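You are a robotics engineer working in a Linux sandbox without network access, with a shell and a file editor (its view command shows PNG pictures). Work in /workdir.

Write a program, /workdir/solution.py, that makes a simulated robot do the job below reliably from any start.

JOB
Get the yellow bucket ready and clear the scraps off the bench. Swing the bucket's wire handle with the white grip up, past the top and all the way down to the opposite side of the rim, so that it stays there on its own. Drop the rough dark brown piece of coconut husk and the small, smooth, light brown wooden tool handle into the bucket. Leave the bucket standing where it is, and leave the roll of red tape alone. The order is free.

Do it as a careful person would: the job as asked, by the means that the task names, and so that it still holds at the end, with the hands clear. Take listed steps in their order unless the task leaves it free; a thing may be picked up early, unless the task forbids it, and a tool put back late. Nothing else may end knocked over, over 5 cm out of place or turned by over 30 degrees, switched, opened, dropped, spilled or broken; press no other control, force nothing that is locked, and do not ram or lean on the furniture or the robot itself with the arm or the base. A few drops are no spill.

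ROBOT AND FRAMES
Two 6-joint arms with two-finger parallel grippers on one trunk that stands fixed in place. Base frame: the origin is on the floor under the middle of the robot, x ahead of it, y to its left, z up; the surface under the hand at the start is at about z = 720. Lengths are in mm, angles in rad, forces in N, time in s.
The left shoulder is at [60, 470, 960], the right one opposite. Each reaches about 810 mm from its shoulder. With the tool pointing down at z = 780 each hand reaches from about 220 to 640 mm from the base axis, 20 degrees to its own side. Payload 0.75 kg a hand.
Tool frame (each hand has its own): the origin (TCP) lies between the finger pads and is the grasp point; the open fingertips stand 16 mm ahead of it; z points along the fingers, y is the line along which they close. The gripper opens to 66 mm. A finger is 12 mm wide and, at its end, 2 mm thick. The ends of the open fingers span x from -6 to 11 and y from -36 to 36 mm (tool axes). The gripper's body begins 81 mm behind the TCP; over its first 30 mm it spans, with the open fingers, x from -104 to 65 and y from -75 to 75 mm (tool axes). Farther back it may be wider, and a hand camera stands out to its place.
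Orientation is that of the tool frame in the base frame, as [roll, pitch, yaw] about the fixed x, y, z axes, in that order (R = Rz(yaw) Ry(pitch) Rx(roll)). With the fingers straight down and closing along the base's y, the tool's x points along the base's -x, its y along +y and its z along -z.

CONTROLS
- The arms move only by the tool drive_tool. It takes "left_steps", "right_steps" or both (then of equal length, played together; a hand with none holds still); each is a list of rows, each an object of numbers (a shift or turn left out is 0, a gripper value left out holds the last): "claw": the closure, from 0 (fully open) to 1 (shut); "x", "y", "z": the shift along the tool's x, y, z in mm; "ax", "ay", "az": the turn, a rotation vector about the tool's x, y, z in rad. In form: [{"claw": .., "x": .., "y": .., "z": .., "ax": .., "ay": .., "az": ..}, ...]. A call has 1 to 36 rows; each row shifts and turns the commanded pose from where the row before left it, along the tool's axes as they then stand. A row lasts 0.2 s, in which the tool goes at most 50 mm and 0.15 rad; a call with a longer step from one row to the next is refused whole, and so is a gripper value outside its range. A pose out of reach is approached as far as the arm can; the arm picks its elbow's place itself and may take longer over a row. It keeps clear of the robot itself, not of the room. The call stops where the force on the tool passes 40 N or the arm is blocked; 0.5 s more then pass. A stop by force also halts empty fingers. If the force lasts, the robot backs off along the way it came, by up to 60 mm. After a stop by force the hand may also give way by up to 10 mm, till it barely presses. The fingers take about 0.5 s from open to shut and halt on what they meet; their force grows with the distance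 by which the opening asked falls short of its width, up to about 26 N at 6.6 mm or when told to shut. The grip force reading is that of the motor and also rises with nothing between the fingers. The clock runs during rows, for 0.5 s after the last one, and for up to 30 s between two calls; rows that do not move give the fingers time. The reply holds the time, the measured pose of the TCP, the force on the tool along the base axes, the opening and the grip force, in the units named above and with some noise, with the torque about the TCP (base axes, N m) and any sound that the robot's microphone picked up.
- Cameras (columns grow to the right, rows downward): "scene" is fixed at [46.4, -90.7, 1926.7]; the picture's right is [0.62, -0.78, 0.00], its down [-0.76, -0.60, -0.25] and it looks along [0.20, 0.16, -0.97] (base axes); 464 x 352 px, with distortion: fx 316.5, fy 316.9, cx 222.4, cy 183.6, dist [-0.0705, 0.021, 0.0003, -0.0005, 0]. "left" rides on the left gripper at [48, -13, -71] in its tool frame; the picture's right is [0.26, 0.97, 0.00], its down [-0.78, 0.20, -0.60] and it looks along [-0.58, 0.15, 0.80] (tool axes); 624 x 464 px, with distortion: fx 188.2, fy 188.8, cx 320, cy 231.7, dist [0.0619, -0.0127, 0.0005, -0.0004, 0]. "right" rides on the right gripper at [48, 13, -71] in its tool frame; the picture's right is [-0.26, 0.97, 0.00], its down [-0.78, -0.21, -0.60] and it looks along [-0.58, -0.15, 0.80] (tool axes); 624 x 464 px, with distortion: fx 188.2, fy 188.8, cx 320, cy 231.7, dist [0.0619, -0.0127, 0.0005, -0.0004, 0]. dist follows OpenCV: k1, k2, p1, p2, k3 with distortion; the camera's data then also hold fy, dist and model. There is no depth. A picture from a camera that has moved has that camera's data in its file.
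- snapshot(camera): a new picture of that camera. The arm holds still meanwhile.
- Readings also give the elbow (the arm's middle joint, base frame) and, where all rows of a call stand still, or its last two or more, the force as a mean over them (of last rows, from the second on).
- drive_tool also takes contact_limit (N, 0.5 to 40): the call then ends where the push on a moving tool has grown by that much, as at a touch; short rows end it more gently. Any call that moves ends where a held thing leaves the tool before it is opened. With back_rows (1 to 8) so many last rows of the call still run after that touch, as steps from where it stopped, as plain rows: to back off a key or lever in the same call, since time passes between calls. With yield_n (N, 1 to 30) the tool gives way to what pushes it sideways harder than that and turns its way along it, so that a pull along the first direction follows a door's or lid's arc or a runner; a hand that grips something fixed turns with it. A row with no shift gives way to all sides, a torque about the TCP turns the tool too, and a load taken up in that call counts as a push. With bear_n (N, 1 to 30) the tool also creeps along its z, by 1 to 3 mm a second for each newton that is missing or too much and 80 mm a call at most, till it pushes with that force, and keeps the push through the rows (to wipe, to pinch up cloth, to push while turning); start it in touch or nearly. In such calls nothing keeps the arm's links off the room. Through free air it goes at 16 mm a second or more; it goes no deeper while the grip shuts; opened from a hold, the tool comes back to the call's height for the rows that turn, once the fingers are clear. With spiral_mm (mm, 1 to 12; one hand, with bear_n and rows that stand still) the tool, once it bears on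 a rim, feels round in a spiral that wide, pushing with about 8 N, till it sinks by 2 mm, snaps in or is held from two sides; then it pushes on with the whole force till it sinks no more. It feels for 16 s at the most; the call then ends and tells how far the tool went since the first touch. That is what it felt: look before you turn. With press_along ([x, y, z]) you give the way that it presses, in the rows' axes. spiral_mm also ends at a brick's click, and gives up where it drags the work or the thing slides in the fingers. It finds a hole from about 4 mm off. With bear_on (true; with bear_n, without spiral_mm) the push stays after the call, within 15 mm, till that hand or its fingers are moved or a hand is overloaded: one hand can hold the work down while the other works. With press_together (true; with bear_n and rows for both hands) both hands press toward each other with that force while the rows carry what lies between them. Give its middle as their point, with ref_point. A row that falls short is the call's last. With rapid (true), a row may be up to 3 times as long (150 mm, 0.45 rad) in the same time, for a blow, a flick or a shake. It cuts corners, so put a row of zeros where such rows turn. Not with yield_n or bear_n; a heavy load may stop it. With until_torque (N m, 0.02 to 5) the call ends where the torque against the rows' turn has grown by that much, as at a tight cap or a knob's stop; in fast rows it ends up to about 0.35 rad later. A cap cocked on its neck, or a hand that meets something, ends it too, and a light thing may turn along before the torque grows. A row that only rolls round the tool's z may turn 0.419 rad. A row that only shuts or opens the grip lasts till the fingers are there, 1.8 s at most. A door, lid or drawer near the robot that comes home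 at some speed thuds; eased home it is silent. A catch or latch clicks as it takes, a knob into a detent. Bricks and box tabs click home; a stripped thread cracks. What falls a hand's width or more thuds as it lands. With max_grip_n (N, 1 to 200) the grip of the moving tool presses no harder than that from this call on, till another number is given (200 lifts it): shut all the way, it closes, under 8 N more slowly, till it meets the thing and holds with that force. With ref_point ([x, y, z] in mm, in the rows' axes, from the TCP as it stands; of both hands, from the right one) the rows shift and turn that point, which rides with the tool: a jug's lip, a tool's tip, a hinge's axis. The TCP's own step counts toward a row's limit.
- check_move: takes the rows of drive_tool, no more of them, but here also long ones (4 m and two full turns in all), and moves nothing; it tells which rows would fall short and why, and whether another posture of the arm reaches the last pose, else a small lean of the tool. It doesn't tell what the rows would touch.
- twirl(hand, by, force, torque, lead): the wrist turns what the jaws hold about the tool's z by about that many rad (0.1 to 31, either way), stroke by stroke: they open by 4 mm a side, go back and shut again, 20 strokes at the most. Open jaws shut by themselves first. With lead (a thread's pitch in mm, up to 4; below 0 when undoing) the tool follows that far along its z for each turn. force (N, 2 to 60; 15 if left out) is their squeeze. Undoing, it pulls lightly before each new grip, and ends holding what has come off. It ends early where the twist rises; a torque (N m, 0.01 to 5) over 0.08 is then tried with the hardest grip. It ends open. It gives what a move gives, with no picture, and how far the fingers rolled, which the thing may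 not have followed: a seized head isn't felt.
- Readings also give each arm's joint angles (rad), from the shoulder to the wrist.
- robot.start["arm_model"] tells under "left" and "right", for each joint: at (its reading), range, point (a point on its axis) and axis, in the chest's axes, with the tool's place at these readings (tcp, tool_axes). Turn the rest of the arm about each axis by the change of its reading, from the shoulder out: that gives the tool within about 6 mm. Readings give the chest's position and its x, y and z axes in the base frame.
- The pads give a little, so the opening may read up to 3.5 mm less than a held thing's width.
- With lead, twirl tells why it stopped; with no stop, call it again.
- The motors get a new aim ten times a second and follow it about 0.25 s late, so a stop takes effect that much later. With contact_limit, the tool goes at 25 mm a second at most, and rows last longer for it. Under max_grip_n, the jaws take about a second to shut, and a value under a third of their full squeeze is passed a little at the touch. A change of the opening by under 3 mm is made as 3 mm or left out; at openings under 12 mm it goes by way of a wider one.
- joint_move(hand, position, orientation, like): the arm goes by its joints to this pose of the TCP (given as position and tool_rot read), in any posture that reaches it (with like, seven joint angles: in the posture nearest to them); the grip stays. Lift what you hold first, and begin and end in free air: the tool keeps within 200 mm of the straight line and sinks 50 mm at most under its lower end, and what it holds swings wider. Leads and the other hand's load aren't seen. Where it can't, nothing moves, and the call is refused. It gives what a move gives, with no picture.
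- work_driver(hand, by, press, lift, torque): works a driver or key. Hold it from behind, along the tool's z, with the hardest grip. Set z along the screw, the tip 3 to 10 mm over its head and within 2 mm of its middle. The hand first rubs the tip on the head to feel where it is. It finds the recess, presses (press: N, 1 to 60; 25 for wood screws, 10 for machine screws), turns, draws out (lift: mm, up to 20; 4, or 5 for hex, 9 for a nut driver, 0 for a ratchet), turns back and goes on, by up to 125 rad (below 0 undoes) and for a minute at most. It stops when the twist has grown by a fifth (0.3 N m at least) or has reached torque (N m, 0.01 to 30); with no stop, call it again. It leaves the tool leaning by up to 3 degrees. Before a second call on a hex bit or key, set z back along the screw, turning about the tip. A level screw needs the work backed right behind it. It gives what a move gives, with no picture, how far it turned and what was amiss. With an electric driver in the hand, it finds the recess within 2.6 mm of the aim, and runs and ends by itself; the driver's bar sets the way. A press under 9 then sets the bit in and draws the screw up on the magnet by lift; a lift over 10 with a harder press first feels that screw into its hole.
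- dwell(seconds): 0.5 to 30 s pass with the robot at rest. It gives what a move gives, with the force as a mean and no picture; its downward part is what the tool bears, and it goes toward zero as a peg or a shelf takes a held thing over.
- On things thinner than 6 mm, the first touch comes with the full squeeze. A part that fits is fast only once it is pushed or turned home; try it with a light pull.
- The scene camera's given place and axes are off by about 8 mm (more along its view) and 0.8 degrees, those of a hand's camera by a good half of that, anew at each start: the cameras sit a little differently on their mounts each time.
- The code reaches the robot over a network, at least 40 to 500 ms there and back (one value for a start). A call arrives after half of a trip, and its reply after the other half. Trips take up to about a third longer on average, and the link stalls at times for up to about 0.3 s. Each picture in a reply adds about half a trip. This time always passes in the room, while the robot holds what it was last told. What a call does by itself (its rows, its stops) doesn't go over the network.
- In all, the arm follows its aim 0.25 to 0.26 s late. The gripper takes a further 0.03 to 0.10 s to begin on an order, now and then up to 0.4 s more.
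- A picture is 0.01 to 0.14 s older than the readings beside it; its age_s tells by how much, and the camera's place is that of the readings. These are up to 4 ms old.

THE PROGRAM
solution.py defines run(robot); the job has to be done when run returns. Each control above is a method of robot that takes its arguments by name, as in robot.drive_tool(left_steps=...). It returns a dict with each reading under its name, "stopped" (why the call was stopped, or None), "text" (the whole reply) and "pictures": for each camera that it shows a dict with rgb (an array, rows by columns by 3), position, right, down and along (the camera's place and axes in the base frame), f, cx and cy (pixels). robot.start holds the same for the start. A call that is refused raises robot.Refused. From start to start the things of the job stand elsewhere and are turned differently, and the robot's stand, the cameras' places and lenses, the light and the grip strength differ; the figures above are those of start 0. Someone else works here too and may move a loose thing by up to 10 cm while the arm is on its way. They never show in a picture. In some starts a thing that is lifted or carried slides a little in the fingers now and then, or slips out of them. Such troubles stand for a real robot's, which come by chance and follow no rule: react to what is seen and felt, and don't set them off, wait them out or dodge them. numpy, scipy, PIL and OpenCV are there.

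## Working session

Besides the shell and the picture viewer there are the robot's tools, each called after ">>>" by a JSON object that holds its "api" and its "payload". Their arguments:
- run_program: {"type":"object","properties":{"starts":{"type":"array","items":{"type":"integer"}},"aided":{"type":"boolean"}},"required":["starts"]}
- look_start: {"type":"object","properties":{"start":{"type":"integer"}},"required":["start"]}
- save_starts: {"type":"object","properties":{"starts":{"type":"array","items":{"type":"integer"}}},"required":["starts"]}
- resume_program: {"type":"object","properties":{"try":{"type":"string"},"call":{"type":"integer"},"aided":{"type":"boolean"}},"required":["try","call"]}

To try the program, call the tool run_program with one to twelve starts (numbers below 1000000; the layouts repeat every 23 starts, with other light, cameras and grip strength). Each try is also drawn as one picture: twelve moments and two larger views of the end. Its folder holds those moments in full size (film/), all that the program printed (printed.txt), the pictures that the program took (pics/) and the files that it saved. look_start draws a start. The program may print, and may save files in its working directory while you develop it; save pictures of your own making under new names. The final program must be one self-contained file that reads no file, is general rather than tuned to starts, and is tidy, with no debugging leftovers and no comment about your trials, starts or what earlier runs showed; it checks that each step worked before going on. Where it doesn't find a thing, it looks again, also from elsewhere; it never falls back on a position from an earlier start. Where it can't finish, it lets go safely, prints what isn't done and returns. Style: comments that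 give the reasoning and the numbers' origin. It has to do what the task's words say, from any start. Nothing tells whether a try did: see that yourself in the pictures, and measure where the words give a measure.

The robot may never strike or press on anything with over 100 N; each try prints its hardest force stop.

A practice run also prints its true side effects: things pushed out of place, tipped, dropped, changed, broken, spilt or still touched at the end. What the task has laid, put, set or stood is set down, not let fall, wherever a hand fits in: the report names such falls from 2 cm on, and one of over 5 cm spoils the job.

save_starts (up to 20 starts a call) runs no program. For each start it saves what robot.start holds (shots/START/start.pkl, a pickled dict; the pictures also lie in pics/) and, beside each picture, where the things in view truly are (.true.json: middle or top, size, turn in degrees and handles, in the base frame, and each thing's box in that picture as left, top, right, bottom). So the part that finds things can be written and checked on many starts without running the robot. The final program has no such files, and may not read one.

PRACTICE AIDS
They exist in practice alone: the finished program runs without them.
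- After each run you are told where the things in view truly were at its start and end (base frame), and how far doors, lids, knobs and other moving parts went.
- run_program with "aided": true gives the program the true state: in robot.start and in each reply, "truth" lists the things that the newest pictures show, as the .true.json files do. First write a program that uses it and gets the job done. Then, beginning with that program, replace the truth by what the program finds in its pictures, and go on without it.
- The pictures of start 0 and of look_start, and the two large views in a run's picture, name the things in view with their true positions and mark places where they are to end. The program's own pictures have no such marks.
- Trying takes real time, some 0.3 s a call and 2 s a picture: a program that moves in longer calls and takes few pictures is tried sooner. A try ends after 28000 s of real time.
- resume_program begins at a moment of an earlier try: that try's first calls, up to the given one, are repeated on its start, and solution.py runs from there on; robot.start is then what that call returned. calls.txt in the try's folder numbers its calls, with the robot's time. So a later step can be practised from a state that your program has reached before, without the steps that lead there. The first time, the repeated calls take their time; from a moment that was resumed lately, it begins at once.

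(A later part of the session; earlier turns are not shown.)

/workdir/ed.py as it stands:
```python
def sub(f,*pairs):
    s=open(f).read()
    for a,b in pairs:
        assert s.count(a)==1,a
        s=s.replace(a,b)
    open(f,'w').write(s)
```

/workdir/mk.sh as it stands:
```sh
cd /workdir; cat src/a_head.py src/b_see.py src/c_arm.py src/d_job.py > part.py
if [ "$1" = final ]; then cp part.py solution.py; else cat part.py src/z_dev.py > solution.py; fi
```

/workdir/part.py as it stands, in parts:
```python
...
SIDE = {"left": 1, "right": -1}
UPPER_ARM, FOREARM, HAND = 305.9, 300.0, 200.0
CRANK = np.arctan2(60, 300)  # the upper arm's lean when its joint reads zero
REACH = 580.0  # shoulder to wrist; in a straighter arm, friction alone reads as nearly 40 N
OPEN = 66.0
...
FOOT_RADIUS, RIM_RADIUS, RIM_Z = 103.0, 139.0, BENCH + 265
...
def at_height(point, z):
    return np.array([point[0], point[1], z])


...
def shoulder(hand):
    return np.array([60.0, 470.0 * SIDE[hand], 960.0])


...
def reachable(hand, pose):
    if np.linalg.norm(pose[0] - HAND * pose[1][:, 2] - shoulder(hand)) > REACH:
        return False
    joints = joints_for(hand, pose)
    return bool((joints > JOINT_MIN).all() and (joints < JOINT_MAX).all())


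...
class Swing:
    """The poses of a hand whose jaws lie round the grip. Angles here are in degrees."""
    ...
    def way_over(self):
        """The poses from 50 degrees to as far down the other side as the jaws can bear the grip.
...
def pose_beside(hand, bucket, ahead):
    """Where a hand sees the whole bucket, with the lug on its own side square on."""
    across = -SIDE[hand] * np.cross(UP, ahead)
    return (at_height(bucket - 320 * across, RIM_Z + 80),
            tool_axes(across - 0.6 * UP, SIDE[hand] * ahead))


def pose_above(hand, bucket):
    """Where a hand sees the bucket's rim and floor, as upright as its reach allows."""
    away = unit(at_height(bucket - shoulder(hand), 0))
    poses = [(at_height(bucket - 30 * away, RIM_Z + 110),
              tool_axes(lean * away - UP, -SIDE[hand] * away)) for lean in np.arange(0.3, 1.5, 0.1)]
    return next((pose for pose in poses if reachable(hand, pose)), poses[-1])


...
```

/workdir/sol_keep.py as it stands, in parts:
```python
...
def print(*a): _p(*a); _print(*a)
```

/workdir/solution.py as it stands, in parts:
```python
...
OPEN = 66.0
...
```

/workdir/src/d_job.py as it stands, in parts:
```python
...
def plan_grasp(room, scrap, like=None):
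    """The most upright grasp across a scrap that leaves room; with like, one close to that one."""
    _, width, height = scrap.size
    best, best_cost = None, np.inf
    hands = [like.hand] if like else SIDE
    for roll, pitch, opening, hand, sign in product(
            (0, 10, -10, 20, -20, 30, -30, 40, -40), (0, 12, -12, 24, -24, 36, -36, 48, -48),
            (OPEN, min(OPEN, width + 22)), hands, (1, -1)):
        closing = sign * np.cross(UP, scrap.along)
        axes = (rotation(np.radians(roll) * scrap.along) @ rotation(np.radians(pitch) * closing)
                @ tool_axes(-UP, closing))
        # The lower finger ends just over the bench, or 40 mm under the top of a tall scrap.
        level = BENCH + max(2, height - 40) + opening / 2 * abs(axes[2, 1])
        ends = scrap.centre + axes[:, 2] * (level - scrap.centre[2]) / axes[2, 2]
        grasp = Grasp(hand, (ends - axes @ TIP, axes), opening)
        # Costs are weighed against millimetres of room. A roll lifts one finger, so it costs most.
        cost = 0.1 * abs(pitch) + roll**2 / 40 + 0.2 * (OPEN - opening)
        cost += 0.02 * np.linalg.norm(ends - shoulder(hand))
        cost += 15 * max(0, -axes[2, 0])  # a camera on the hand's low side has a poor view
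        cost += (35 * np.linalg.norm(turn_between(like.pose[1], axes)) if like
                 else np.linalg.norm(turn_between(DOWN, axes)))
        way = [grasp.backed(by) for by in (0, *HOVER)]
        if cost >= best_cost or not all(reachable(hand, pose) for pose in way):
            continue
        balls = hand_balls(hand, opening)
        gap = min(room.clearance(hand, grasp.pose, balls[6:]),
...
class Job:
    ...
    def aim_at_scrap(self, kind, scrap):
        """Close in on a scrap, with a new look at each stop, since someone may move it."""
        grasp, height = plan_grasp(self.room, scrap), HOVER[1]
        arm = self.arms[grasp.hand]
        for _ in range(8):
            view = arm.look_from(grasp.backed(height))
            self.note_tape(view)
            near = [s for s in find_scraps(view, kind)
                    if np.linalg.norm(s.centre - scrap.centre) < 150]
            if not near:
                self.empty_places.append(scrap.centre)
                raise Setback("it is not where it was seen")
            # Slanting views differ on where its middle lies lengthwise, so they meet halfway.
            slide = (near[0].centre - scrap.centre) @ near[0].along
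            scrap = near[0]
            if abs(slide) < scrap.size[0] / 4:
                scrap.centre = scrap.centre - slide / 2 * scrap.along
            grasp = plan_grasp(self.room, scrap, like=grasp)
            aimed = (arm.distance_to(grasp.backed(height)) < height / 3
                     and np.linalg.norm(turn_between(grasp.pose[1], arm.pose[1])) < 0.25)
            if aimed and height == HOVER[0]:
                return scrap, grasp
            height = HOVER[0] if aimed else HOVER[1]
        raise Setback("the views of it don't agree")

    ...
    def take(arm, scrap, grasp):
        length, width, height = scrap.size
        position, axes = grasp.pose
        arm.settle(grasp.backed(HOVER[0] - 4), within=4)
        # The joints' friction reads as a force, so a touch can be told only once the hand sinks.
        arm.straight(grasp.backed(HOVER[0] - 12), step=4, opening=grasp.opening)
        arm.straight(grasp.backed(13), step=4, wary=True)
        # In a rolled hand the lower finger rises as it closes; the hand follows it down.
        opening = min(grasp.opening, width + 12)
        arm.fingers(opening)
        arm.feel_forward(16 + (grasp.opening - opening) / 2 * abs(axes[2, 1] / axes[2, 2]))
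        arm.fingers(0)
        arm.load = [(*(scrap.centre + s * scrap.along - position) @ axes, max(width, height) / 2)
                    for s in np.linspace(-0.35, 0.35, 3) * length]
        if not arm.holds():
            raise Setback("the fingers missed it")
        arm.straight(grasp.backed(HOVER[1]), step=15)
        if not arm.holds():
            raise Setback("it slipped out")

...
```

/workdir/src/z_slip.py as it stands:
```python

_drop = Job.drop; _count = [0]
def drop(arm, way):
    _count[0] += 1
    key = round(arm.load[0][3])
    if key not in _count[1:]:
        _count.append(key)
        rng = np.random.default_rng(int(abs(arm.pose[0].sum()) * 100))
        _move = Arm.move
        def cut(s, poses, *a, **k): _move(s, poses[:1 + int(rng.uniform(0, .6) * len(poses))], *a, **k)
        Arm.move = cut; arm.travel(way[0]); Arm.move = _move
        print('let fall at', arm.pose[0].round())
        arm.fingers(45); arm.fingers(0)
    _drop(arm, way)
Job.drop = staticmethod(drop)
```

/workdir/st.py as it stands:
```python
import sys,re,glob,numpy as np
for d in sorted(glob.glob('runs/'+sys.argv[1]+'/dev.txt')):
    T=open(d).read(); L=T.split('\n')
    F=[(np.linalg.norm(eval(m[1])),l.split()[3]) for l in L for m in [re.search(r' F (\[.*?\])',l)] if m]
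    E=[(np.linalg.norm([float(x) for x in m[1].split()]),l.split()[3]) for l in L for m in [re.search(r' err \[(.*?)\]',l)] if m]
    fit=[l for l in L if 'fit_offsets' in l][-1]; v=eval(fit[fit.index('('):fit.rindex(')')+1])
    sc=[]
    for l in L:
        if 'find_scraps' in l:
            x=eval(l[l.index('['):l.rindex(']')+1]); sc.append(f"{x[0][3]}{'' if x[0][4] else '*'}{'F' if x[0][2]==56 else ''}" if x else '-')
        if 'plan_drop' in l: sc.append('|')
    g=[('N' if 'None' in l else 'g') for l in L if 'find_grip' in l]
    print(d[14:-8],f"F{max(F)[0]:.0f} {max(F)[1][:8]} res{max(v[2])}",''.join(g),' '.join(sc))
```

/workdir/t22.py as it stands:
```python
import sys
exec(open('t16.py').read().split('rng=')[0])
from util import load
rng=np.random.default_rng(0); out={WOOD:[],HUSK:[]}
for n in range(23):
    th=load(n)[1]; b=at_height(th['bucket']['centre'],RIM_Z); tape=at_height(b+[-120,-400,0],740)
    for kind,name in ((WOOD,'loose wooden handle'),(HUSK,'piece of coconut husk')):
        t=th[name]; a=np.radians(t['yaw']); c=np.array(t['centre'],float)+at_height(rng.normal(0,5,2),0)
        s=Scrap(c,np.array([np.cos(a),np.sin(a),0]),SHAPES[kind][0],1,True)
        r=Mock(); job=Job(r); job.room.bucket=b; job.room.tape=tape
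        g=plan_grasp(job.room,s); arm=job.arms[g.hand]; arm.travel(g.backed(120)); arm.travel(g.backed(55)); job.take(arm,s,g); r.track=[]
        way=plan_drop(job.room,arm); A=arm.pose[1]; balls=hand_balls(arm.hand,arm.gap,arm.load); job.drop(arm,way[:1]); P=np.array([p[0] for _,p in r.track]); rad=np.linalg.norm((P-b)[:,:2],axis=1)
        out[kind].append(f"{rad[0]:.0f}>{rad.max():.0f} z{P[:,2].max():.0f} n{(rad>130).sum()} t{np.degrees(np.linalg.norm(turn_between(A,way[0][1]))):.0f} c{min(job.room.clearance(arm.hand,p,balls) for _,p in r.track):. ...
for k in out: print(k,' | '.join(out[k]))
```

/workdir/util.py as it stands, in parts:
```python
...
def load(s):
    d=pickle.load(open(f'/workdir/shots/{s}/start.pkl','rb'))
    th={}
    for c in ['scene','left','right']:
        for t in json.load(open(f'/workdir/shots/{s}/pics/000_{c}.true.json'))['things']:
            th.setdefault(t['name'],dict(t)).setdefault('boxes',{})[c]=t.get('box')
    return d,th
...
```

```bash
cd /workdir && python - <<'E'
from ed import sub
sub('src/d_job.py',
('''    for roll, pitch, opening, hand, sign in product(
            (0, 10, -10, 20, -20, 30, -30, 40, -40), (0, 12, -12, 24, -24, 36, -36, 48, -48),
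            (OPEN, min(OPEN, width + 22)), hands, (1, -1)):
''','''    # A roll lifts one finger, which still has to meet the scrap near its widest part.
    rolls = [r for r in (0, 7, -7, 14, -14, 22, -22, 30, -30, 40, -40)
             if width * np.sin(np.radians(abs(r))) < 0.65 * height]
    pitches = sorted(range(-60, 61, 12), key=abs)
    openings = OPEN, min(OPEN, width + 22)
    for roll, pitch, opening, hand, sign in product(rolls, pitches, openings, hands, (1, -1)):
'''),
("        # Costs are weighed against millimetres of room. A roll lifts one finger, so it costs most.\n","        # Costs are weighed against millimetres of room.\n"),
('''            # Slanting views differ on where its middle lies lengthwise, so they meet halfway.
            slide = (near[0].centre - scrap.centre) @ near[0].along
            scrap = near[0]
            if abs(slide) < scrap.size[0] / 4:
                scrap.centre = scrap.centre - slide / 2 * scrap.along
            grasp = plan_grasp(self.room, scrap, like=grasp)
''','''            # A slanting view tells poorly which way up it lies and where its middle is lengthwise,
            # so the view before has a say in both.
            seen = min(near, key=lambda s: s.misfit + 0.5 * (s.size != scrap.size))
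            slide = (seen.centre - scrap.centre) @ seen.along
            if abs(slide) < seen.size[0] / 4:
                seen.centre = seen.centre - slide / 2 * seen.along
            scrap, grasp = seen, plan_grasp(self.room, seen, like=grasp)
'''))
E
sh mk.sh; time python t16.py 1 120 | cut -c1-400; cat src/z_slip.py >> solution.py
```

```text
(56, 27) plan no hand has room to  b [392.  63.] c [295. -64.] angle to radial 59 db 6 dt 215
(56, 27) go no free way for the  b [442.  63.] c [213. -23.] angle to radial 35 db 76 dt 252
(56, 27) plan no hand has room to  b [442.  13.] c [208. 113.] angle to radial 5 db 77 dt 428
(25, 25) go no free way for the  b [442. -38.] c [ 289. -124.] angle to radial 9 db 30 dt 260
(56, 27) plan no hand has room to  b [392. -38.] c [ 352. -170.] angle to radial 81 db 1 dt 217
(27, 56) go no free way for the  b [442. -38.] c [ 212. -116.] angle to radial 49 db 89 dt 256
(56, 27) plan no hand has room to  b [392.  13.] c [ 222. -471.] angle to radial 6 db 336 dt 0
(56, 27) plan no hand has room to  b [442. -38.] c [ 381. -179.] angle to radial 72 db 10 dt 190
(56, 27) plan no hand has room to  b [442.  13.] c [ 209. -362.] angle to radial 32 db 271 dt 54
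(56, 27) plan no hand has room to  b [392.  63.] c [502. 169.] angle to radial 77 db 13 dt 493
Counter({((75, 25, 25), 'ok'): 39, ((139, 27, 56), 'ok'): 39, ((139, 56, 27), 'ok'): 32, ((139, 56, 27), 'plan'): 7, ((139, 56, 27), 'go'): 1, ((75, 25, 25), 'go'): 1, ((139, 27, 56), 'go'): 1})
real	1m26.561s
user	1m26.676s
sys	0m0.057s
```

>>> {"api": "run_program", "payload": {"starts": [3000,3001,3002,3003,3004,3005], "aided": true}}

```text
start 3000: the program ran to its end; ended at 401 s after 262 calls; force stops 0; side effects: none; picture: runs/022_start3000/film.png
truly, at the start (base frame, mm): bucket handle middle [260.0, 12.0, 958.0], turned to 93.0 degrees (shut 93.0, open -93.0); piece of coconut husk middle [282.0, -220.0, 748.0], turned -150.0 degrees; bucket middle [393.0, 12.0, 852.0], turned -90.0 degrees; loose wooden handle middle [343.0, 195.0, 732.0], turned -90.0 degrees
truly, at the end (base frame, mm): bucket handle middle [521.0, 15.0, 958.0], turned to -93.0 degrees (shut 93.0, open -93.0); piece of coconut husk middle [392.0, 27.0, 737.0], turned -121.0 degrees; bucket middle [388.0, 13.0, 852.0], turned -89.0 degrees; loose wooden handle middle [409.0, -51.0, 736.0], turned -105.0 degrees; insulating tape middle [272.0, -388.0, 729.0], turned -90.0 degrees
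truly, parts that move: bucket handle turns from 93 (shut) to -93 (open) degrees: 93 at the start, -93 to 93 on the way, -93 at the end; tape drawer slides from 0 (shut) to 260 (open) mm: 0 at the start, 0 to 0 on the way, 0 at the end; tool drawer slides from 0 (shut) to 260 (open) mm: 0 at the start, 0 to 0 on the way, 0 at the end
let fall at [ 358.  408. 1135.]
Setback in dropping the wooden tool handle into the bucket: it slipped out
let fall at [ 305. -229.  922.]
Setback in dropping the piece of coconut husk into the bucket: it slipped out
All done.

start 3001: the program ran to its end; ended at 1230 s after 721 calls; force stops 0; side effects: coconut husk on the floor; file handle on the floor; picture: runs/022_start3001/film.png
truly, at the start (base frame, mm): bucket handle middle [260.0, 12.0, 958.0], turned to 93.0 degrees (shut 93.0, open -93.0); piece of coconut husk middle [358.0, -301.0, 748.0], turned -97.0 degrees; bucket middle [392.0, 13.0, 852.0], turned -90.0 degrees; loose wooden handle middle [342.0, 195.0, 732.0], turned -90.0 degrees; insulating tape middle [272.0, -387.0, 729.0], turned -90.0 degrees
truly, at the end (base frame, mm): bucket handle middle [524.0, 14.0, 958.0], turned to -93.0 degrees (shut 93.0, open -93.0); bucket middle [392.0, 13.0, 852.0], turned -90.0 degrees; insulating tape middle [272.0, -387.0, 729.0], turned -90.0 degrees
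truly, parts that move: bucket handle turns from 93 (shut) to -93 (open) degrees: 93 at the start, -93 to 93 on the way, -93 at the end
let fall at [ 311.  455. 1138.]
Setback in dropping the wooden tool handle into the bucket: it slipped out
Setback in dropping the wooden tool handle into the bucket: it is not in sight
Setback in dropping the wooden tool handle into the bucket: it is not in sight
Setback in dropping the wooden tool handle into the bucket: it is not in sight
Setback in dropping the wooden tool handle into the bucket: it is not in sight
Setback in dropping the wooden tool handle into the bucket: it is not in sight
Setback in dropping the wooden tool handle into the bucket: it is not in sight
Setback in dropping the wooden tool handle into the bucket: it is not in sight
let fall at [ 388. -207. 1048.]
Setback in dropping the piece of coconut husk into the bucket: it slipped out
Setback in dropping the piece of coconut husk into the bucket: it is not in sight
Setback in dropping the piece of coconut husk into the bucket: it is not in sight
Setback in dropping the piece of coconut husk into the bucket: it is not in sight
Setback in dropping the piece of coconut husk into the bucket: it is not in sight
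Setback in dropping the piece of coconut husk into the bucket: it is not in sight
Setback in dropping the piece of coconut husk into the bucket: it is not in sight
Setback in dropping the piece of coconut husk into the bucket: it is not in sight
Not done: dropping the wooden tool handle into the bucket; dropping the piece of coconut husk into the bucket

start 3002: the program ran to its end; ended at 634 s after 450 calls; force stops 0; side effects: file handle on the floor; picture: runs/022_start3002/film.png
truly, at the start (base frame, mm): bucket handle middle [260.0, -38.0, 958.0], turned to 93.0 degrees (shut 93.0, open -93.0); piece of coconut husk middle [293.0, -282.0, 748.0], turned 21.0 degrees; bucket middle [392.0, -37.0, 852.0], turned -90.0 degrees; loose wooden handle middle [342.0, 145.0, 732.0], turned -90.0 degrees; insulating tape middle [272.0, -437.0, 729.0], turned -90.0 degrees
truly, at the end (base frame, mm): bucket handle middle [521.0, -41.0, 958.0], turned to -93.0 degrees (shut 93.0, open -93.0); piece of coconut husk middle [201.0, -135.0, 733.0], turned 65.0 degrees; bucket middle [388.0, -38.0, 852.0], turned -91.0 degrees; insulating tape middle [272.0, -437.0, 729.0], turned -90.0 degrees
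truly, parts that move: bucket handle turns from 93 (shut) to -93 (open) degrees: 93 at the start, -93 to 93 on the way, -93 at the end; tool drawer slides from 0 (shut) to 260 (open) mm: 0 at the start, 0 to 0 on the way, 0 at the end
let fall at [ 338.  422. 1095.]
Setback in dropping the wooden tool handle into the bucket: it slipped out
Setback in dropping the wooden tool handle into the bucket: it is not in sight
Setback in dropping the wooden tool handle into the bucket: it is not in sight
Setback in dropping the wooden tool handle into the bucket: it is not in sight
Setback in dropping the wooden tool handle into the bucket: it is not in sight
Setback in dropping the wooden tool handle into the bucket: it is not in sight
Setback in dropping the wooden tool handle into the bucket: it is not in sight
Setback in dropping the wooden tool handle into the bucket: it is not in sight
let fall at [ 321. -282. 1088.]
Setback in dropping the piece of coconut husk into the bucket: it slipped out
Setback in dropping the piece of coconut husk into the bucket: no hand has room to take it
Setback in dropping the piece of coconut husk into the bucket: no hand has room to take it
Setback in dropping the piece of coconut husk into the bucket: no hand has room to take it
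Setback in dropping the piece of coconut husk into the bucket: no hand has room to take it
Setback in dropping the piece of coconut husk into the bucket: no hand has room to take it
Setback in dropping the piece of coconut husk into the bucket: no hand has room to take it
Setback in dropping the piece of coconut husk into the bucket: no hand has room to take it
Not done: dropping the wooden tool handle into the bucket; dropping the piece of coconut husk into the bucket

start 3003: the program ran to its end; ended at 795 s after 502 calls; force stops 0; side effects: file handle on the floor; picture: runs/022_start3003/film.png
truly, at the start (base frame, mm): bucket handle middle [310.0, -38.0, 958.0], turned to 93.0 degrees (shut 93.0, open -93.0); piece of coconut husk middle [430.0, -255.0, 748.0], turned 2.0 degrees; bucket middle [442.0, -38.0, 852.0], turned -90.0 degrees; loose wooden handle middle [393.0, 145.0, 732.0], turned -90.0 degrees
truly, at the end (base frame, mm): bucket handle middle [575.0, -38.0, 958.0], turned to -93.0 degrees (shut 93.0, open -93.0); piece of coconut husk middle [457.0, -38.0, 737.0], turned 58.0 degrees; bucket middle [442.0, -37.0, 852.0], turned -90.0 degrees; loose wooden handle middle [789.0, 448.0, 12.0], turned -179.0 degrees; insulating tape middle [322.0, -438.0, 729.0], turned -90.0 degrees
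truly, parts that move: bucket handle turns from 93 (shut) to -93 (open) degrees: 93 at the start, -93 to 93 on the way, -93 at the end; tape drawer slides from 0 (shut) to 260 (open) mm: 0 at the start, 0 to 0 on the way, 0 at the end; tool drawer slides from 0 (shut) to 260 (open) mm: 0 at the start, 0 to 0 on the way, 0 at the end
let fall at [ 333.  445. 1147.]
Setback in dropping the wooden tool handle into the bucket: it slipped out
Setback in dropping the wooden tool handle into the bucket: it is not in sight
Setback in dropping the wooden tool handle into the bucket: it is not in sight
Setback in dropping the wooden tool handle into the bucket: it is not in sight
Setback in dropping the wooden tool handle into the bucket: it is not in sight
Setback in dropping the wooden tool handle into the bucket: it is not in sight
Setback in dropping the wooden tool handle into the bucket: it is not in sight
Setback in dropping the wooden tool handle into the bucket: it is not in sight
let fall at [ 445. -285.  894.]
Setback in dropping the piece of coconut husk into the bucket: it slipped out
Not done: dropping the wooden tool handle into the bucket

start 3004: the program ran to its end; ended at 738 s after 465 calls; force stops 0; side effects: file handle on the floor; coconut husk was dropped, not set down; picture: runs/022_start3004/film.png
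truly, at the start (base frame, mm): bucket handle middle [310.0, 62.0, 958.0], turned to 93.0 degrees (shut 93.0, open -93.0); piece of coconut husk middle [461.0, -138.0, 748.0], turned 1.0 degrees; bucket middle [442.0, 63.0, 852.0], turned -90.0 degrees; loose wooden handle middle [392.0, 245.0, 732.0], turned -90.0 degrees; insulating tape middle [322.0, -337.0, 729.0], turned -90.0 degrees
truly, at the end (base frame, mm): bucket handle middle [571.0, 65.0, 958.0], turned to -93.0 degrees (shut 93.0, open -93.0); piece of coconut husk middle [320.0, -386.0, 733.0], turned 5.0 degrees; bucket middle [438.0, 64.0, 852.0], turned -89.0 degrees; insulating tape middle [323.0, -321.0, 729.0], turned -93.0 degrees
truly, parts that move: bucket handle turns from 93 (shut) to -93 (open) degrees: 93 at the start, -93 to 93 on the way, -93 at the end; tape drawer slides from 0 (shut) to 260 (open) mm: 0 at the start, 0 to 0 on the way, 0 at the end
let fall at [ 316.  462. 1137.]
Setback in dropping the wooden tool handle into the bucket: it slipped out
Setback in dropping the wooden tool handle into the bucket: it is not in sight
Setback in dropping the wooden tool handle into the bucket: it is not in sight
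Setback in dropping the wooden tool handle into the bucket: it is not in sight
Setback in dropping the wooden tool handle into the bucket: it is not in sight
Setback in dropping the wooden tool handle into the bucket: it is not in sight
Setback in dropping the wooden tool handle into the bucket: it is not in sight
Setback in dropping the wooden tool handle into the bucket: it is not in sight
let fall at [ 316. -457. 1150.]
Setback in dropping the piece of coconut husk into the bucket: it slipped out
Setback in dropping the piece of coconut husk into the bucket: no hand has room to take it
Setback in dropping the piece of coconut husk into the bucket: no hand has room to take it
Setback in dropping the piece of coconut husk into the bucket: no hand has room to take it
Setback in dropping the piece of coconut husk into the bucket: no hand has room to take it
Setback in dropping the piece of coconut husk into the bucket: no hand has room to take it
Setback in dropping the piece of coconut husk into the bucket: no hand has room to take it
Setback in dropping the piece of coconut husk into the bucket: no hand has room to take it
Not done: dropping the wooden tool handle into the bucket; dropping the piece of coconut husk into the bucket

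start 3005: the program ran to its end; ended at 316 s after 255 calls; force stops 0; side effects: none; picture: runs/022_start3005/film.png
truly, at the start (base frame, mm): bucket handle middle [260.0, -38.0, 958.0], turned to 93.0 degrees (shut 93.0, open -93.0); piece of coconut husk middle [252.0, -281.0, 748.0], turned -86.0 degrees; bucket middle [392.0, -37.0, 852.0], turned -90.0 degrees; loose wooden handle middle [342.0, 145.0, 732.0], turned -90.0 degrees
truly, at the end (base frame, mm): bucket handle middle [522.0, -40.0, 958.0], turned to -93.0 degrees (shut 93.0, open -93.0); piece of coconut husk middle [374.0, -52.0, 737.0], turned -4.0 degrees; bucket middle [390.0, -38.0, 852.0], turned -91.0 degrees; loose wooden handle middle [423.0, -108.0, 736.0], turned 33.0 degrees; insulating tape middle [272.0, -437.0, 729.0], turned -90.0 degrees
truly, parts that move: bucket handle turns from 93 (shut) to -93 (open) degrees: 93 at the start, -93 to 93 on the way, -93 at the end; tape drawer slides from 0 (shut) to 260 (open) mm: 0 at the start, 0 to 0 on the way, 0 at the end; tool drawer slides from 0 (shut) to 260 (open) mm: 0 at the start, 0 to 0 on the way, 0 at the end
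let fall at [436. 211. 879.]
Setback in dropping the wooden tool handle into the bucket: it slipped out
let fall at [ 337. -362.  987.]
Setback in dropping the piece of coconut husk into the bucket: it slipped out
All done.
```

```bash
cd /workdir && python - <<'E'
from ed import sub
sub('src/d_job.py',
('''    for roll, pitch, opening, hand, sign in product(rolls, pitches, openings, hands, (1, -1)):
        closing''','''    for aside, roll, pitch, opening, hand, sign in product(
            (0, 0.28 * length, -0.28 * length), rolls, pitches, openings, hands, (1, -1)):
        # Costs are weighed against millimetres of room.
        cost = 20 * bool(aside) + 0.1 * abs(pitch) + roll**2 / 40 + 0.2 * (OPEN - opening)
        if cost >= best_cost:
            continue
        closing'''),
("    _, width, height = scrap.size\n    best,","    length, width, height = scrap.size\n    best,"),
('''        ends = scrap.centre + axes[:, 2] * (level - scrap.centre[2]) / axes[2, 2]
''','''        ends = scrap.centre + aside * scrap.along
        ends += axes[:, 2] * (level - ends[2]) / axes[2, 2]
'''),
('''        # Costs are weighed against millimetres of room.
        cost = 0.1 * abs(pitch) + roll**2 / 40 + 0.2 * (OPEN - opening)
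''',''))
E
sh mk.sh; time python t16.py 1 120 | cut -c1-400
```

```text
(56, 27) plan no hand has room to  b [392.  63.] c [295. -64.] angle to radial 59 db 6 dt 215
(56, 27) plan no hand has room to  b [442.  13.] c [208. 113.] angle to radial 5 db 77 dt 428
(25, 25) go no free way for the  b [442. -38.] c [ 289. -124.] angle to radial 9 db 30 dt 260
(56, 27) plan no hand has room to  b [392. -38.] c [ 352. -170.] angle to radial 81 db 1 dt 217
(27, 56) go no free way for the  b [442. -38.] c [ 212. -116.] angle to radial 49 db 89 dt 256
(56, 27) plan no hand has room to  b [392.  13.] c [ 222. -471.] angle to radial 6 db 336 dt 0
(56, 27) plan no hand has room to  b [442.  13.] c [ 209. -362.] angle to radial 32 db 271 dt 54
(56, 27) plan no hand has room to  b [392.  63.] c [502. 169.] angle to radial 77 db 13 dt 493
Counter({((75, 25, 25), 'ok'): 39, ((139, 27, 56), 'ok'): 39, ((139, 56, 27), 'ok'): 34, ((139, 56, 27), 'plan'): 6, ((75, 25, 25), 'go'): 1, ((139, 27, 56), 'go'): 1})
real	1m28.447s
user	1m28.451s
sys	0m0.096s
```

```bash
cd /workdir && python - <<'E'
from ed import sub
sub('src/d_job.py',
('''    for aside, roll, pitch, opening, hand, sign in product(
            (0, 0.28 * length, -0.28 * length), rolls, pitches, openings, hands, (1, -1)):
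        # Costs are weighed against millimetres of room.
        cost = 20 * bool(aside) + 0.1 * abs(pitch) + roll**2 / 40 + 0.2 * (OPEN - opening)
        if cost >= best_cost:
            continue
        closing''','''    for roll, pitch, opening, hand, sign in product(rolls, pitches, openings, hands, (1, -1)):
        closing'''),
("    length, width, height = scrap.size\n    best,","    _, width, height = scrap.size\n    best,"),
('''        ends = scrap.centre + aside * scrap.along
        ends += axes[:, 2] * (level - ends[2]) / axes[2, 2]
''','''        ends = scrap.centre + axes[:, 2] * (level - scrap.centre[2]) / axes[2, 2]
'''),
('''        cost += 0.02 * np''','''        # Costs are weighed against millimetres of room.
        cost = 0.1 * abs(pitch) + roll**2 / 40 + 0.2 * (OPEN - opening)
        cost += 0.02 * np'''))
E
sh mk.sh
```

```text
(no output)
```

>>> {"api": "run_program", "payload": {"starts": [4000,4001,4002,4003,4004,4005,4006,4007,4008,4009,4010,4011]}}

```text
start 4000: the program ran to its end; ended at 234 s after 149 calls; force stops 0; side effects: none; picture: runs/023_start4000/film.png
truly, at the start (base frame, mm): bucket handle middle [260.0, -38.0, 958.0], turned to 93.0 degrees (shut 93.0, open -93.0); piece of coconut husk middle [459.0, -247.0, 748.0], turned 2.0 degrees; bucket middle [392.0, -37.0, 852.0], turned -90.0 degrees; loose wooden handle middle [342.0, 145.0, 732.0], turned -90.0 degrees
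truly, at the end (base frame, mm): bucket handle middle [523.0, -39.0, 958.0], turned to -93.0 degrees (shut 93.0, open -93.0); piece of coconut husk middle [412.0, -24.0, 752.0], turned 36.0 degrees; bucket middle [391.0, -38.0, 852.0], turned -90.0 degrees; loose wooden handle middle [437.0, -72.0, 736.0], turned 142.0 degrees; insulating tape middle [272.0, -437.0, 729.0], turned -90.0 degrees
truly, parts that move: bucket handle turns from 93 (shut) to -93 (open) degrees: 93 at the start, -93 to 93 on the way, -93 at the end; tape drawer slides from 0 (shut) to 260 (open) mm: 0 at the start, 0 to 0 on the way, 0 at the end
All done.

start 4001: the program ran to its end; ended at 207 s after 154 calls; force stops 0; side effects: none; picture: runs/023_start4001/film.png
truly, at the start (base frame, mm): bucket handle middle [260.0, 12.0, 958.0], turned to 93.0 degrees (shut 93.0, open -93.0); piece of coconut husk middle [382.0, -290.0, 748.0], turned -95.0 degrees; bucket middle [392.0, 13.0, 852.0], turned -90.0 degrees; loose wooden handle middle [342.0, 195.0, 732.0], turned -90.0 degrees; insulating tape middle [272.0, -387.0, 729.0], turned -90.0 degrees
truly, at the end (base frame, mm): bucket handle middle [523.0, 14.0, 958.0], turned to -93.0 degrees (shut 93.0, open -93.0); piece of coconut husk middle [378.0, 16.0, 737.0], turned 20.0 degrees; bucket middle [391.0, 13.0, 852.0], turned -90.0 degrees; loose wooden handle middle [434.0, -32.0, 736.0], turned 153.0 degrees; insulating tape middle [272.0, -387.0, 729.0], turned -90.0 degrees
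truly, parts that move: bucket handle turns from 93 (shut) to -93 (open) degrees: 93 at the start, -93 to 93 on the way, -93 at the end; tape drawer slides from 0 (shut) to 260 (open) mm: 0 at the start, 0 to 0 on the way, 0 at the end; tool drawer slides from 0 (shut) to 260 (open) mm: 0 at the start, 0 to 0 on the way, 0 at the end
All done.

start 4002: the program ran to its end; ended at 217 s after 151 calls; force stops 0; side effects: none; picture: runs/023_start4002/film.png
truly, at the start (base frame, mm): bucket handle middle [310.0, -38.0, 958.0], turned to 93.0 degrees (shut 93.0, open -93.0); piece of coconut husk middle [244.0, -290.0, 748.0], turned 111.0 degrees; bucket middle [442.0, -37.0, 852.0], turned -90.0 degrees; loose wooden handle middle [392.0, 145.0, 732.0], turned -90.0 degrees
truly, at the end (base frame, mm): bucket handle middle [572.0, -40.0, 958.0], turned to -93.0 degrees (shut 93.0, open -93.0); piece of coconut husk middle [431.0, -59.0, 737.0], turned 159.0 degrees; bucket middle [439.0, -38.0, 852.0], turned -91.0 degrees; loose wooden handle middle [439.0, 21.0, 736.0], turned 118.0 degrees; insulating tape middle [322.0, -437.0, 729.0], turned -90.0 degrees
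truly, parts that move: bucket handle turns from 93 (shut) to -93 (open) degrees: 93 at the start, -93 to 93 on the way, -93 at the end; tape drawer slides from 0 (shut) to 260 (open) mm: 0 at the start, 0 to 0 on the way, 0 at the end; tool drawer slides from 0 (shut) to 260 (open) mm: 0 at the start, 0 to 0 on the way, 0 at the end
All done.

start 4003: the program ran to its end; ended at 247 s after 162 calls; force stops 0; side effects: none; picture: runs/023_start4003/film.png
truly, at the start (base frame, mm): bucket handle middle [260.0, 12.0, 958.0], turned to 93.0 degrees (shut 93.0, open -93.0); piece of coconut husk middle [308.0, -209.0, 748.0], turned 123.0 degrees; bucket middle [392.0, 13.0, 852.0], turned -90.0 degrees; loose wooden handle middle [342.0, 195.0, 732.0], turned -90.0 degrees; insulating tape middle [272.0, -387.0, 729.0], turned -90.0 degrees
truly, at the end (base frame, mm): bucket handle middle [523.0, 15.0, 958.0], turned to -93.0 degrees (shut 93.0, open -93.0); piece of coconut husk middle [387.0, 12.0, 752.0], turned -179.0 degrees; bucket middle [391.0, 13.0, 852.0], turned -89.0 degrees; loose wooden handle middle [434.0, -28.0, 736.0], turned 145.0 degrees; insulating tape middle [272.0, -387.0, 729.0], turned -90.0 degrees
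truly, parts that move: bucket handle turns from 93 (shut) to -93 (open) degrees: 93 at the start, -93 to 93 on the way, -93 at the end; tape drawer slides from 0 (shut) to 260 (open) mm: 0 at the start, 0 to 0 on the way, 0 at the end
All done.

start 4004: the program ran to its end; ended at 215 s after 155 calls; force stops 0; side effects: none; picture: runs/023_start4004/film.png
truly, at the start (base frame, mm): bucket handle middle [260.0, 12.0, 958.0], turned to 93.0 degrees (shut 93.0, open -93.0); piece of coconut husk middle [408.0, -339.0, 748.0], turned 99.0 degrees; bucket middle [392.0, 13.0, 852.0], turned -90.0 degrees; loose wooden handle middle [342.0, 195.0, 732.0], turned -90.0 degrees; insulating tape middle [272.0, -387.0, 729.0], turned -90.0 degrees
truly, at the end (base frame, mm): bucket handle middle [522.0, 14.0, 958.0], turned to -93.0 degrees (shut 93.0, open -93.0); piece of coconut husk middle [390.0, 33.0, 737.0], turned -138.0 degrees; bucket middle [389.0, 13.0, 852.0], turned -89.0 degrees; loose wooden handle middle [442.0, 23.0, 736.0], turned -139.0 degrees; insulating tape middle [272.0, -387.0, 729.0], turned -90.0 degrees
truly, parts that move: bucket handle turns from 93 (shut) to -93 (open) degrees: 93 at the start, -93 to 93 on the way, -93 at the end
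All done.

start 4005: the program ran to its end; ended at 228 s after 159 calls; force stops 0; side effects: none; picture: runs/023_start4005/film.png
truly, at the start (base frame, mm): bucket handle middle [260.0, 12.0, 958.0], turned to 93.0 degrees (shut 93.0, open -93.0); piece of coconut husk middle [379.0, -367.0, 748.0], turned 114.0 degrees; bucket middle [392.0, 13.0, 852.0], turned -90.0 degrees; loose wooden handle middle [342.0, 195.0, 732.0], turned -90.0 degrees; insulating tape middle [272.0, -387.0, 729.0], turned -90.0 degrees
truly, at the end (base frame, mm): bucket handle middle [523.0, 15.0, 958.0], turned to -93.0 degrees (shut 93.0, open -93.0); piece of coconut husk middle [366.0, 24.0, 737.0], turned -145.0 degrees; bucket middle [390.0, 14.0, 852.0], turned -89.0 degrees; loose wooden handle middle [432.0, -26.0, 736.0], turned 149.0 degrees; insulating tape middle [272.0, -387.0, 729.0], turned -90.0 degrees
truly, parts that move: bucket handle turns from 93 (shut) to -93 (open) degrees: 93 at the start, -93 to 93 on the way, -93 at the end; tape drawer slides from 0 (shut) to 260 (open) mm: 0 at the start, 0 to 0 on the way, 0 at the end
All done.

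start 4006: the program ran to its end; ended at 215 s after 154 calls; force stops 0; side effects: none; picture: runs/023_start4006/film.png
truly, at the start (base frame, mm): bucket handle middle [310.0, 62.0, 958.0], turned to 93.0 degrees (shut 93.0, open -93.0); piece of coconut husk middle [454.0, -235.0, 748.0], turned 171.0 degrees; bucket middle [442.0, 63.0, 852.0], turned -90.0 degrees; loose wooden handle middle [392.0, 245.0, 732.0], turned -90.0 degrees; insulating tape middle [322.0, -337.0, 729.0], turned -90.0 degrees
truly, at the end (base frame, mm): bucket handle middle [573.0, 65.0, 958.0], turned to -93.0 degrees (shut 93.0, open -93.0); piece of coconut husk middle [415.0, 76.0, 737.0], turned 167.0 degrees; bucket middle [441.0, 63.0, 852.0], turned -89.0 degrees; loose wooden handle middle [512.0, 47.0, 736.0], turned -120.0 degrees; insulating tape middle [322.0, -337.0, 729.0], turned -90.0 degrees
truly, parts that move: bucket handle turns from 93 (shut) to -93 (open) degrees: 93 at the start, -93 to 93 on the way, -93 at the end; tape drawer slides from 0 (shut) to 260 (open) mm: 0 at the start, 0 to 0 on the way, 0 at the end; tool drawer slides from 0 (shut) to 260 (open) mm: 0 at the start, 0 to 0 on the way, 0 at the end
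All done.

start 4007: the program ran to its end; ended at 217 s after 156 calls; force stops 0; side effects: none; picture: runs/023_start4007/film.png
truly, at the start (base frame, mm): bucket handle middle [310.0, -38.0, 958.0], turned to 93.0 degrees (shut 93.0, open -93.0); piece of coconut husk middle [449.0, -414.0, 748.0], turned 127.0 degrees; bucket middle [442.0, -38.0, 852.0], turned -90.0 degrees; loose wooden handle middle [393.0, 145.0, 732.0], turned -90.0 degrees
truly, at the end (base frame, mm): bucket handle middle [574.0, -39.0, 958.0], turned to -93.0 degrees (shut 93.0, open -93.0); piece of coconut husk middle [404.0, -30.0, 737.0], turned -90.0 degrees; bucket middle [441.0, -38.0, 852.0], turned -90.0 degrees; loose wooden handle middle [503.0, -18.0, 736.0], turned 163.0 degrees; insulating tape middle [322.0, -438.0, 729.0], turned -90.0 degrees
truly, parts that move: bucket handle turns from 93 (shut) to -93 (open) degrees: 93 at the start, -93 to 93 on the way, -93 at the end; tape drawer slides from 0 (shut) to 260 (open) mm: 0 at the start, 0 to 0 on the way, 0 at the end
All done.

start 4008: the program ran to its end; ended at 253 s after 165 calls; force stops 0; side effects: none; picture: runs/023_start4008/film.png
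truly, at the start (base frame, mm): bucket handle middle [260.0, 12.0, 958.0], turned to 93.0 degrees (shut 93.0, open -93.0); piece of coconut husk middle [414.0, -198.0, 748.0], turned 41.0 degrees; bucket middle [392.0, 13.0, 852.0], turned -90.0 degrees; loose wooden handle middle [342.0, 195.0, 732.0], turned -90.0 degrees; insulating tape middle [272.0, -387.0, 729.0], turned -90.0 degrees
truly, at the end (base frame, mm): bucket handle middle [520.0, 13.0, 958.0], turned to -93.0 degrees (shut 93.0, open -93.0); piece of coconut husk middle [423.0, 19.0, 737.0], turned 95.0 degrees; bucket middle [387.0, 13.0, 852.0], turned -90.0 degrees; loose wooden handle middle [367.0, -12.0, 736.0], turned 126.0 degrees; insulating tape middle [272.0, -387.0, 729.0], turned -90.0 degrees
truly, parts that move: bucket handle turns from 93 (shut) to -93 (open) degrees: 93 at the start, -93 to 93 on the way, -93 at the end; tape drawer slides from 0 (shut) to 260 (open) mm: 0 at the start, 0 to 0 on the way, 0 at the end; tool drawer slides from 0 (shut) to 260 (open) mm: 0 at the start, 0 to 0 on the way, 0 at the end
All done.

start 4009: the program ran to its end; ended at 218 s after 158 calls; force stops 0; side effects: none; picture: runs/023_start4009/film.png
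truly, at the start (base frame, mm): bucket handle middle [260.0, -38.0, 958.0], turned to 93.0 degrees (shut 93.0, open -93.0); piece of coconut husk middle [392.0, -415.0, 748.0], turned -173.0 degrees; bucket middle [392.0, -37.0, 852.0], turned -90.0 degrees; loose wooden handle middle [342.0, 145.0, 732.0], turned -90.0 degrees
truly, at the end (base frame, mm): bucket handle middle [522.0, -40.0, 958.0], turned to -93.0 degrees (shut 93.0, open -93.0); piece of coconut husk middle [405.0, -19.0, 737.0], turned 167.0 degrees; bucket middle [389.0, -38.0, 852.0], turned -91.0 degrees; loose wooden handle middle [431.0, -92.0, 736.0], turned -180.0 degrees; insulating tape middle [272.0, -437.0, 729.0], turned -90.0 degrees
truly, parts that move: bucket handle turns from 93 (shut) to -93 (open) degrees: 93 at the start, -93 to 93 on the way, -93 at the end; tape drawer slides from 0 (shut) to 260 (open) mm: 0 at the start, 0 to 0 on the way, 0 at the end
All done.

start 4010: the program ran to its end; ended at 214 s after 157 calls; force stops 0; side effects: none; picture: runs/023_start4010/film.png
truly, at the start (base frame, mm): bucket handle middle [260.0, 12.0, 958.0], turned to 93.0 degrees (shut 93.0, open -93.0); piece of coconut husk middle [407.0, -328.0, 748.0], turned 2.0 degrees; bucket middle [392.0, 13.0, 852.0], turned -90.0 degrees; loose wooden handle middle [342.0, 195.0, 732.0], turned -90.0 degrees; insulating tape middle [272.0, -387.0, 729.0], turned -90.0 degrees
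truly, at the end (base frame, mm): bucket handle middle [521.0, 15.0, 958.0], turned to -93.0 degrees (shut 93.0, open -93.0); piece of coconut husk middle [359.0, 24.0, 737.0], turned 44.0 degrees; bucket middle [388.0, 13.0, 852.0], turned -89.0 degrees; loose wooden handle middle [424.0, -2.0, 736.0], turned 161.0 degrees; insulating tape middle [272.0, -387.0, 729.0], turned -90.0 degrees
truly, parts that move: bucket handle turns from 93 (shut) to -93 (open) degrees: 93 at the start, -93 to 93 on the way, -93 at the end; tape drawer slides from 0 (shut) to 260 (open) mm: 0 at the start, 0 to 0 on the way, 0 at the end
All done.

start 4011: the program ran to its end; ended at 267 s after 159 calls; force stops 0; side effects: none; picture: runs/023_start4011/film.png
truly, at the start (base frame, mm): bucket handle middle [260.0, 12.0, 958.0], turned to 93.0 degrees (shut 93.0, open -93.0); piece of coconut husk middle [314.0, -211.0, 748.0], turned -152.0 degrees; bucket middle [392.0, 13.0, 852.0], turned -90.0 degrees; loose wooden handle middle [342.0, 195.0, 732.0], turned -90.0 degrees; insulating tape middle [272.0, -387.0, 729.0], turned -90.0 degrees
truly, at the end (base frame, mm): bucket handle middle [523.0, 14.0, 958.0], turned to -93.0 degrees (shut 93.0, open -93.0); piece of coconut husk middle [389.0, 11.0, 737.0], turned -126.0 degrees; bucket middle [391.0, 13.0, 852.0], turned -89.0 degrees; loose wooden handle middle [452.0, -11.0, 736.0], turned 4.0 degrees; insulating tape middle [272.0, -387.0, 729.0], turned -90.0 degrees
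truly, parts that move: bucket handle turns from 93 (shut) to -93 (open) degrees: 93 at the start, -93 to 93 on the way, -93 at the end; tape drawer slides from 0 (shut) to 260 (open) mm: 0 at the start, 0 to 0 on the way, 0 at the end; tool drawer slides from 0 (shut) to 260 (open) mm: 0 at the start, 0 to 0 on the way, 0 at the end
All done.
```

```bash
cd /workdir && python st.py '023*' | cut -c1-100; python st.py '01[4-7]*' | awk '{print $2}' | sort | uniq -c | tr '\n' ' '
```

```text
4000 F28 swing_ha res0.9 gg 1.1 0.8 0.9 | - 2.3* 1.2* 2.0* | -
4001 F34 swing_ha res0.6 gg 0.8 0.7 0.8 | - 1.2 1.2 1.8* | -
4002 F32 travel<l res1.3 gg 0.7 0.8 1.0 | - 0.7 1.4 1.5 | -
4003 F31 swing_ha res0.5 gg 1.4 0.6 0.8 0.9 0.6 | - 0.9 1.2 1.5 | -
4004 F34 look<loo res1.3 gg 1.0 0.8 0.7 | - 1.4 1.2 1.8* | -
4005 F33 swing_ha res1.4 gg 0.8 0.7 0.8 0.7 0.6 | - 1.1 1.1 1.4 | -
4006 F30 fingers< res1.3 gg 1.4 0.7 0.7 | - 0.8 1.0 1.4 | -
4007 F31 swing_ha res1.3 gg 0.9 0.7 0.8 | - 0.9 1.0 1.4 | -
4008 F28 look<loo res1.0 gg - - 0.7 0.7 0.7 | - 1.4 1.2 1.5 | -
4009 F31 swing_ha res0.5 gg 1.3 0.7 0.7 | - 1.0 1.0 1.8* | -
4010 F30 look<loo res0.6 gg 1.5 1.0 1.0 | 2.4* 1.0 1.1 1.4 | -
4011 F29 swing_ha res0.8 gg 0.8 0.7 0.6 | - 1.1 1.0 1.3 | -
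      1 F28       7 F29       4 F30       3 F31      10 F32       9 F33       6 F34       2 F35       1 F36       2 F37       1 F38       1 F39 
```

```bash
cd /workdir && cat > t23.py <<'E'
import re,glob,numpy as np,sys,collections
num=lambda s:np.array([float(x) for x in re.findall(r'-?\d+\.?\d*',s)])
D=collections.defaultdict(list)
for f in sorted(glob.glob(f'runs/01[4-7]*/dev.txt')+glob.glob('runs/02[03-9]*/dev.txt')):
    for l in open(f):
        if ' F [' in l:
            w=l.split(); F=np.linalg.norm(num(l.split(' F ')[1])[:3]); p=num(l.split('[',1)[1])[:3]
            D[w[3].split('<')[0]+('N' if f>'runs/020' else '')].append((round(F),w[2],w[0],*[int(x) for x in p]))
for k,v in D.items():
    v=sorted(v)[::-1]
    if v[0][0]>28: print(k,v[:4],[x[0] for x in v[4:16]])
E
python t23.py; python - <<'E'
from part import *
for b in ([392,13],[442,-38],[442,63],[392,-38]):
    b=at_height(b,RIM_Z)
    print([round(np.linalg.norm(p[0]-HAND*p[1][:,2]-shoulder(h))) for h in SIDE for p in (pose_beside(h,b,np.array([1,0,0.])),pose_above(h,b))])
E
```

```text
travel [(36, 'l', '#12', 390, -18, 1094), (34, 'r', '#25', 395, -12, 1093), (33, 'r', '#171', 516, -242, 857), (33, 'r', '#136', 384, -9, 1095)] [33, 33, 32, 32, 32, 32, 32, 32, 31, 31, 31, 31]
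look [(38, 'l', '#13', 390, -19, 1094), (35, 'r', '#26', 395, -12, 1093), (33, 'r', '#172', 517, -242, 857), (33, 'r', '#139', 372, -14, 1100)] [33, 33, 33, 33, 33, 33, 32, 32, 32, 32, 32, 31]
settle [(33, 'l', '#96', 392, -30, 1074), (32, 'l', '#90', 419, -4, 1079), (32, 'l', '#87', 385, -27, 1077), (30, 'r', '#145', 432, 47, 1085)] [30, 30, 30, 29, 29, 28, 27, 27, 27, 27, 26, 26]
fingers [(35, 'r', '#61', 522, -41, 1037), (33, 'r', '#61', 519, -43, 1048), (33, 'r', '#60', 518, -50, 1042), (32, 'l', '#62', 517, 27, 1048)] [29, 28, 27, 27, 26, 26, 26, 25, 25, 25, 25, 25]
swing_handle [(39, 'r', '#56', 440, -54, 1097), (37, 'l', '#57', 537, 72, 1076), (37, 'l', '#55', 426, 26, 1097), (36, 'r', '#55', 426, -52, 1101)] [36, 35, 34, 34, 34, 34, 34, 34, 34, 34, 33, 33]
drop [(37, 'l', '#88', 455, 45, 871), (35, 'r', '#126', 451, 81, 915), (34, 'r', '#130', 450, 80, 967), (34, 'l', '#92', 441, 62, 919)] [33, 32, 32, 32, 32, 32, 32, 32, 32, 32, 32, 31]
travelN [(33, 'r', '#151', 368, -7, 1099), (32, 'l', '#100', 423, -15, 1087), (31, 'r', '#24', 385, -19, 1092), (30, 'r', '#24', 368, 8, 1095)] [30, 30, 29, 29, 29, 29, 29, 28, 28, 28, 28, 28]
lookN [(34, 'r', '#25', 385, -18, 1093), (32, 'l', '#101', 423, -15, 1087), (31, 'l', '#107', 427, -11, 1092), (31, 'l', '#107', 377, 39, 1101)] [30, 30, 29, 29, 29, 29, 29, 29, 28, 28, 28, 28]
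settleN [(32, 'l', '#90', 417, -6, 1077), (31, 'l', '#96', 421, -4, 1080), (27, 'l', '#95', 420, -8, 1075), (26, 'r', '#141', 376, -1, 1078)] [24, 24, 24, 24, 22, 22, 22, 22, 21, 21, 21, 20]
fingersN [(30, 'r', '#145', 455, 74, 874), (26, 'l', '#95', 455, -54, 875), (25, 'l', '#101', 455, -50, 871), (24, 'r', '#147', 389, 13, 831)] [23, 20, 19, 18, 18, 17, 16, 16, 15, 15, 14, 14]
swing_handleN [(35, 'l', '#63', 396, 30, 1101), (35, 'l', '#62', 400, 24, 1102), (34, 'l', '#64', 414, 28, 1104), (34, 'l', '#53', 402, 26, 1098)] [33, 33, 33, 33, 32, 32, 31, 31, 31, 31, 31, 30]
dropN [(33, 'r', '#144', 384, 17, 913), (30, 'r', '#148', 386, 18, 968), (30, 'l', '#96', 466, -69, 903), (29, 'r', '#144', 455, 73, 873)] [29, 28, 28, 28, 28, 28, 28, 27, 27, 27, 27, 27]
[393, 578, 392, 579]
[435, 575, 439, 571]
[443, 573, 437, 579]
[392, 580, 396, 562]
```

```bash
cd /workdir && python - <<'E'
import part
from part import *
for R in (580,572,565,558):
    part.REACH=R; o=[]
    for b in ([392,13],[442,13],[442,-38],[442,63],[392,-38],[452,0],[462,-20]):
        b=at_height(b,RIM_Z); h='left' if b[1]>0 else 'right'; s=Swing(h,b,np.array([1.,0,0]))
        try:
            w=s.way_over(); o.append(f"{42+8*len(w)}/sk{max(np.degrees(np.arcsin(p[1][:,2]@s.across)) for p in w):.0f}")
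        except Setback: o.append('X')
        o[-1]+=f"/{max(np.degrees(np.arccos(-pose_above(h,b)[1][2,2])) for h in SIDE):.0f}{'' if all(reachable(h,pose_above(h,b)) for h in SIDE) else '!'}"
    print(R,o)
from util import load
print({tuple(load(s)[1]['bucket']['centre'][:2]) for s in range(23)})
E
sed -i 's/^REACH = 580.0/REACH = 570.0/' part.py; python t22.py | grep -o " w[0-9]" | tr -d '\n'
```

```text
580 ['146/sk36/22', '130/sk36/31', '138/sk36/35', '138/sk33/39', '146/sk31/27', '122/sk36/31', '122/sk36/35']
572 ['138/sk36/27', '130/sk36/31', '130/sk36/39', '138/sk36/42', '146/sk33/31', '122/sk36/31', '122/sk36/39']
565 ['138/sk36/27', '122/sk36/35', '130/sk36/39', '130/sk35/45', '146/sk36/31', '122/sk36/35', '122/sk36/39']
558 ['130/sk36/31', '122/sk36/35', '130/sk36/42', '130/sk36/45', '138/sk36/35', '114/sk36/35', '114/sk36/42']
{(392.0, -38.0), (392.0, 13.0), (393.0, 12.0), (442.0, 63.0), (442.0, -37.0), (392.0, -37.0), (442.0, -38.0)}
 w5 w6 w6 w6 w6 w5 w6 w6 w6 w6 w6 w6 w6 w5 w6 w6 w6 w6 w6 w6 w6 w6 w6 w6 w6 w5 w6 w4 w6 w6 w6 w6 w6 w6 w5 w6 w6 w4 w5 w6 w6 w6 w6 w4 w6 w5
```

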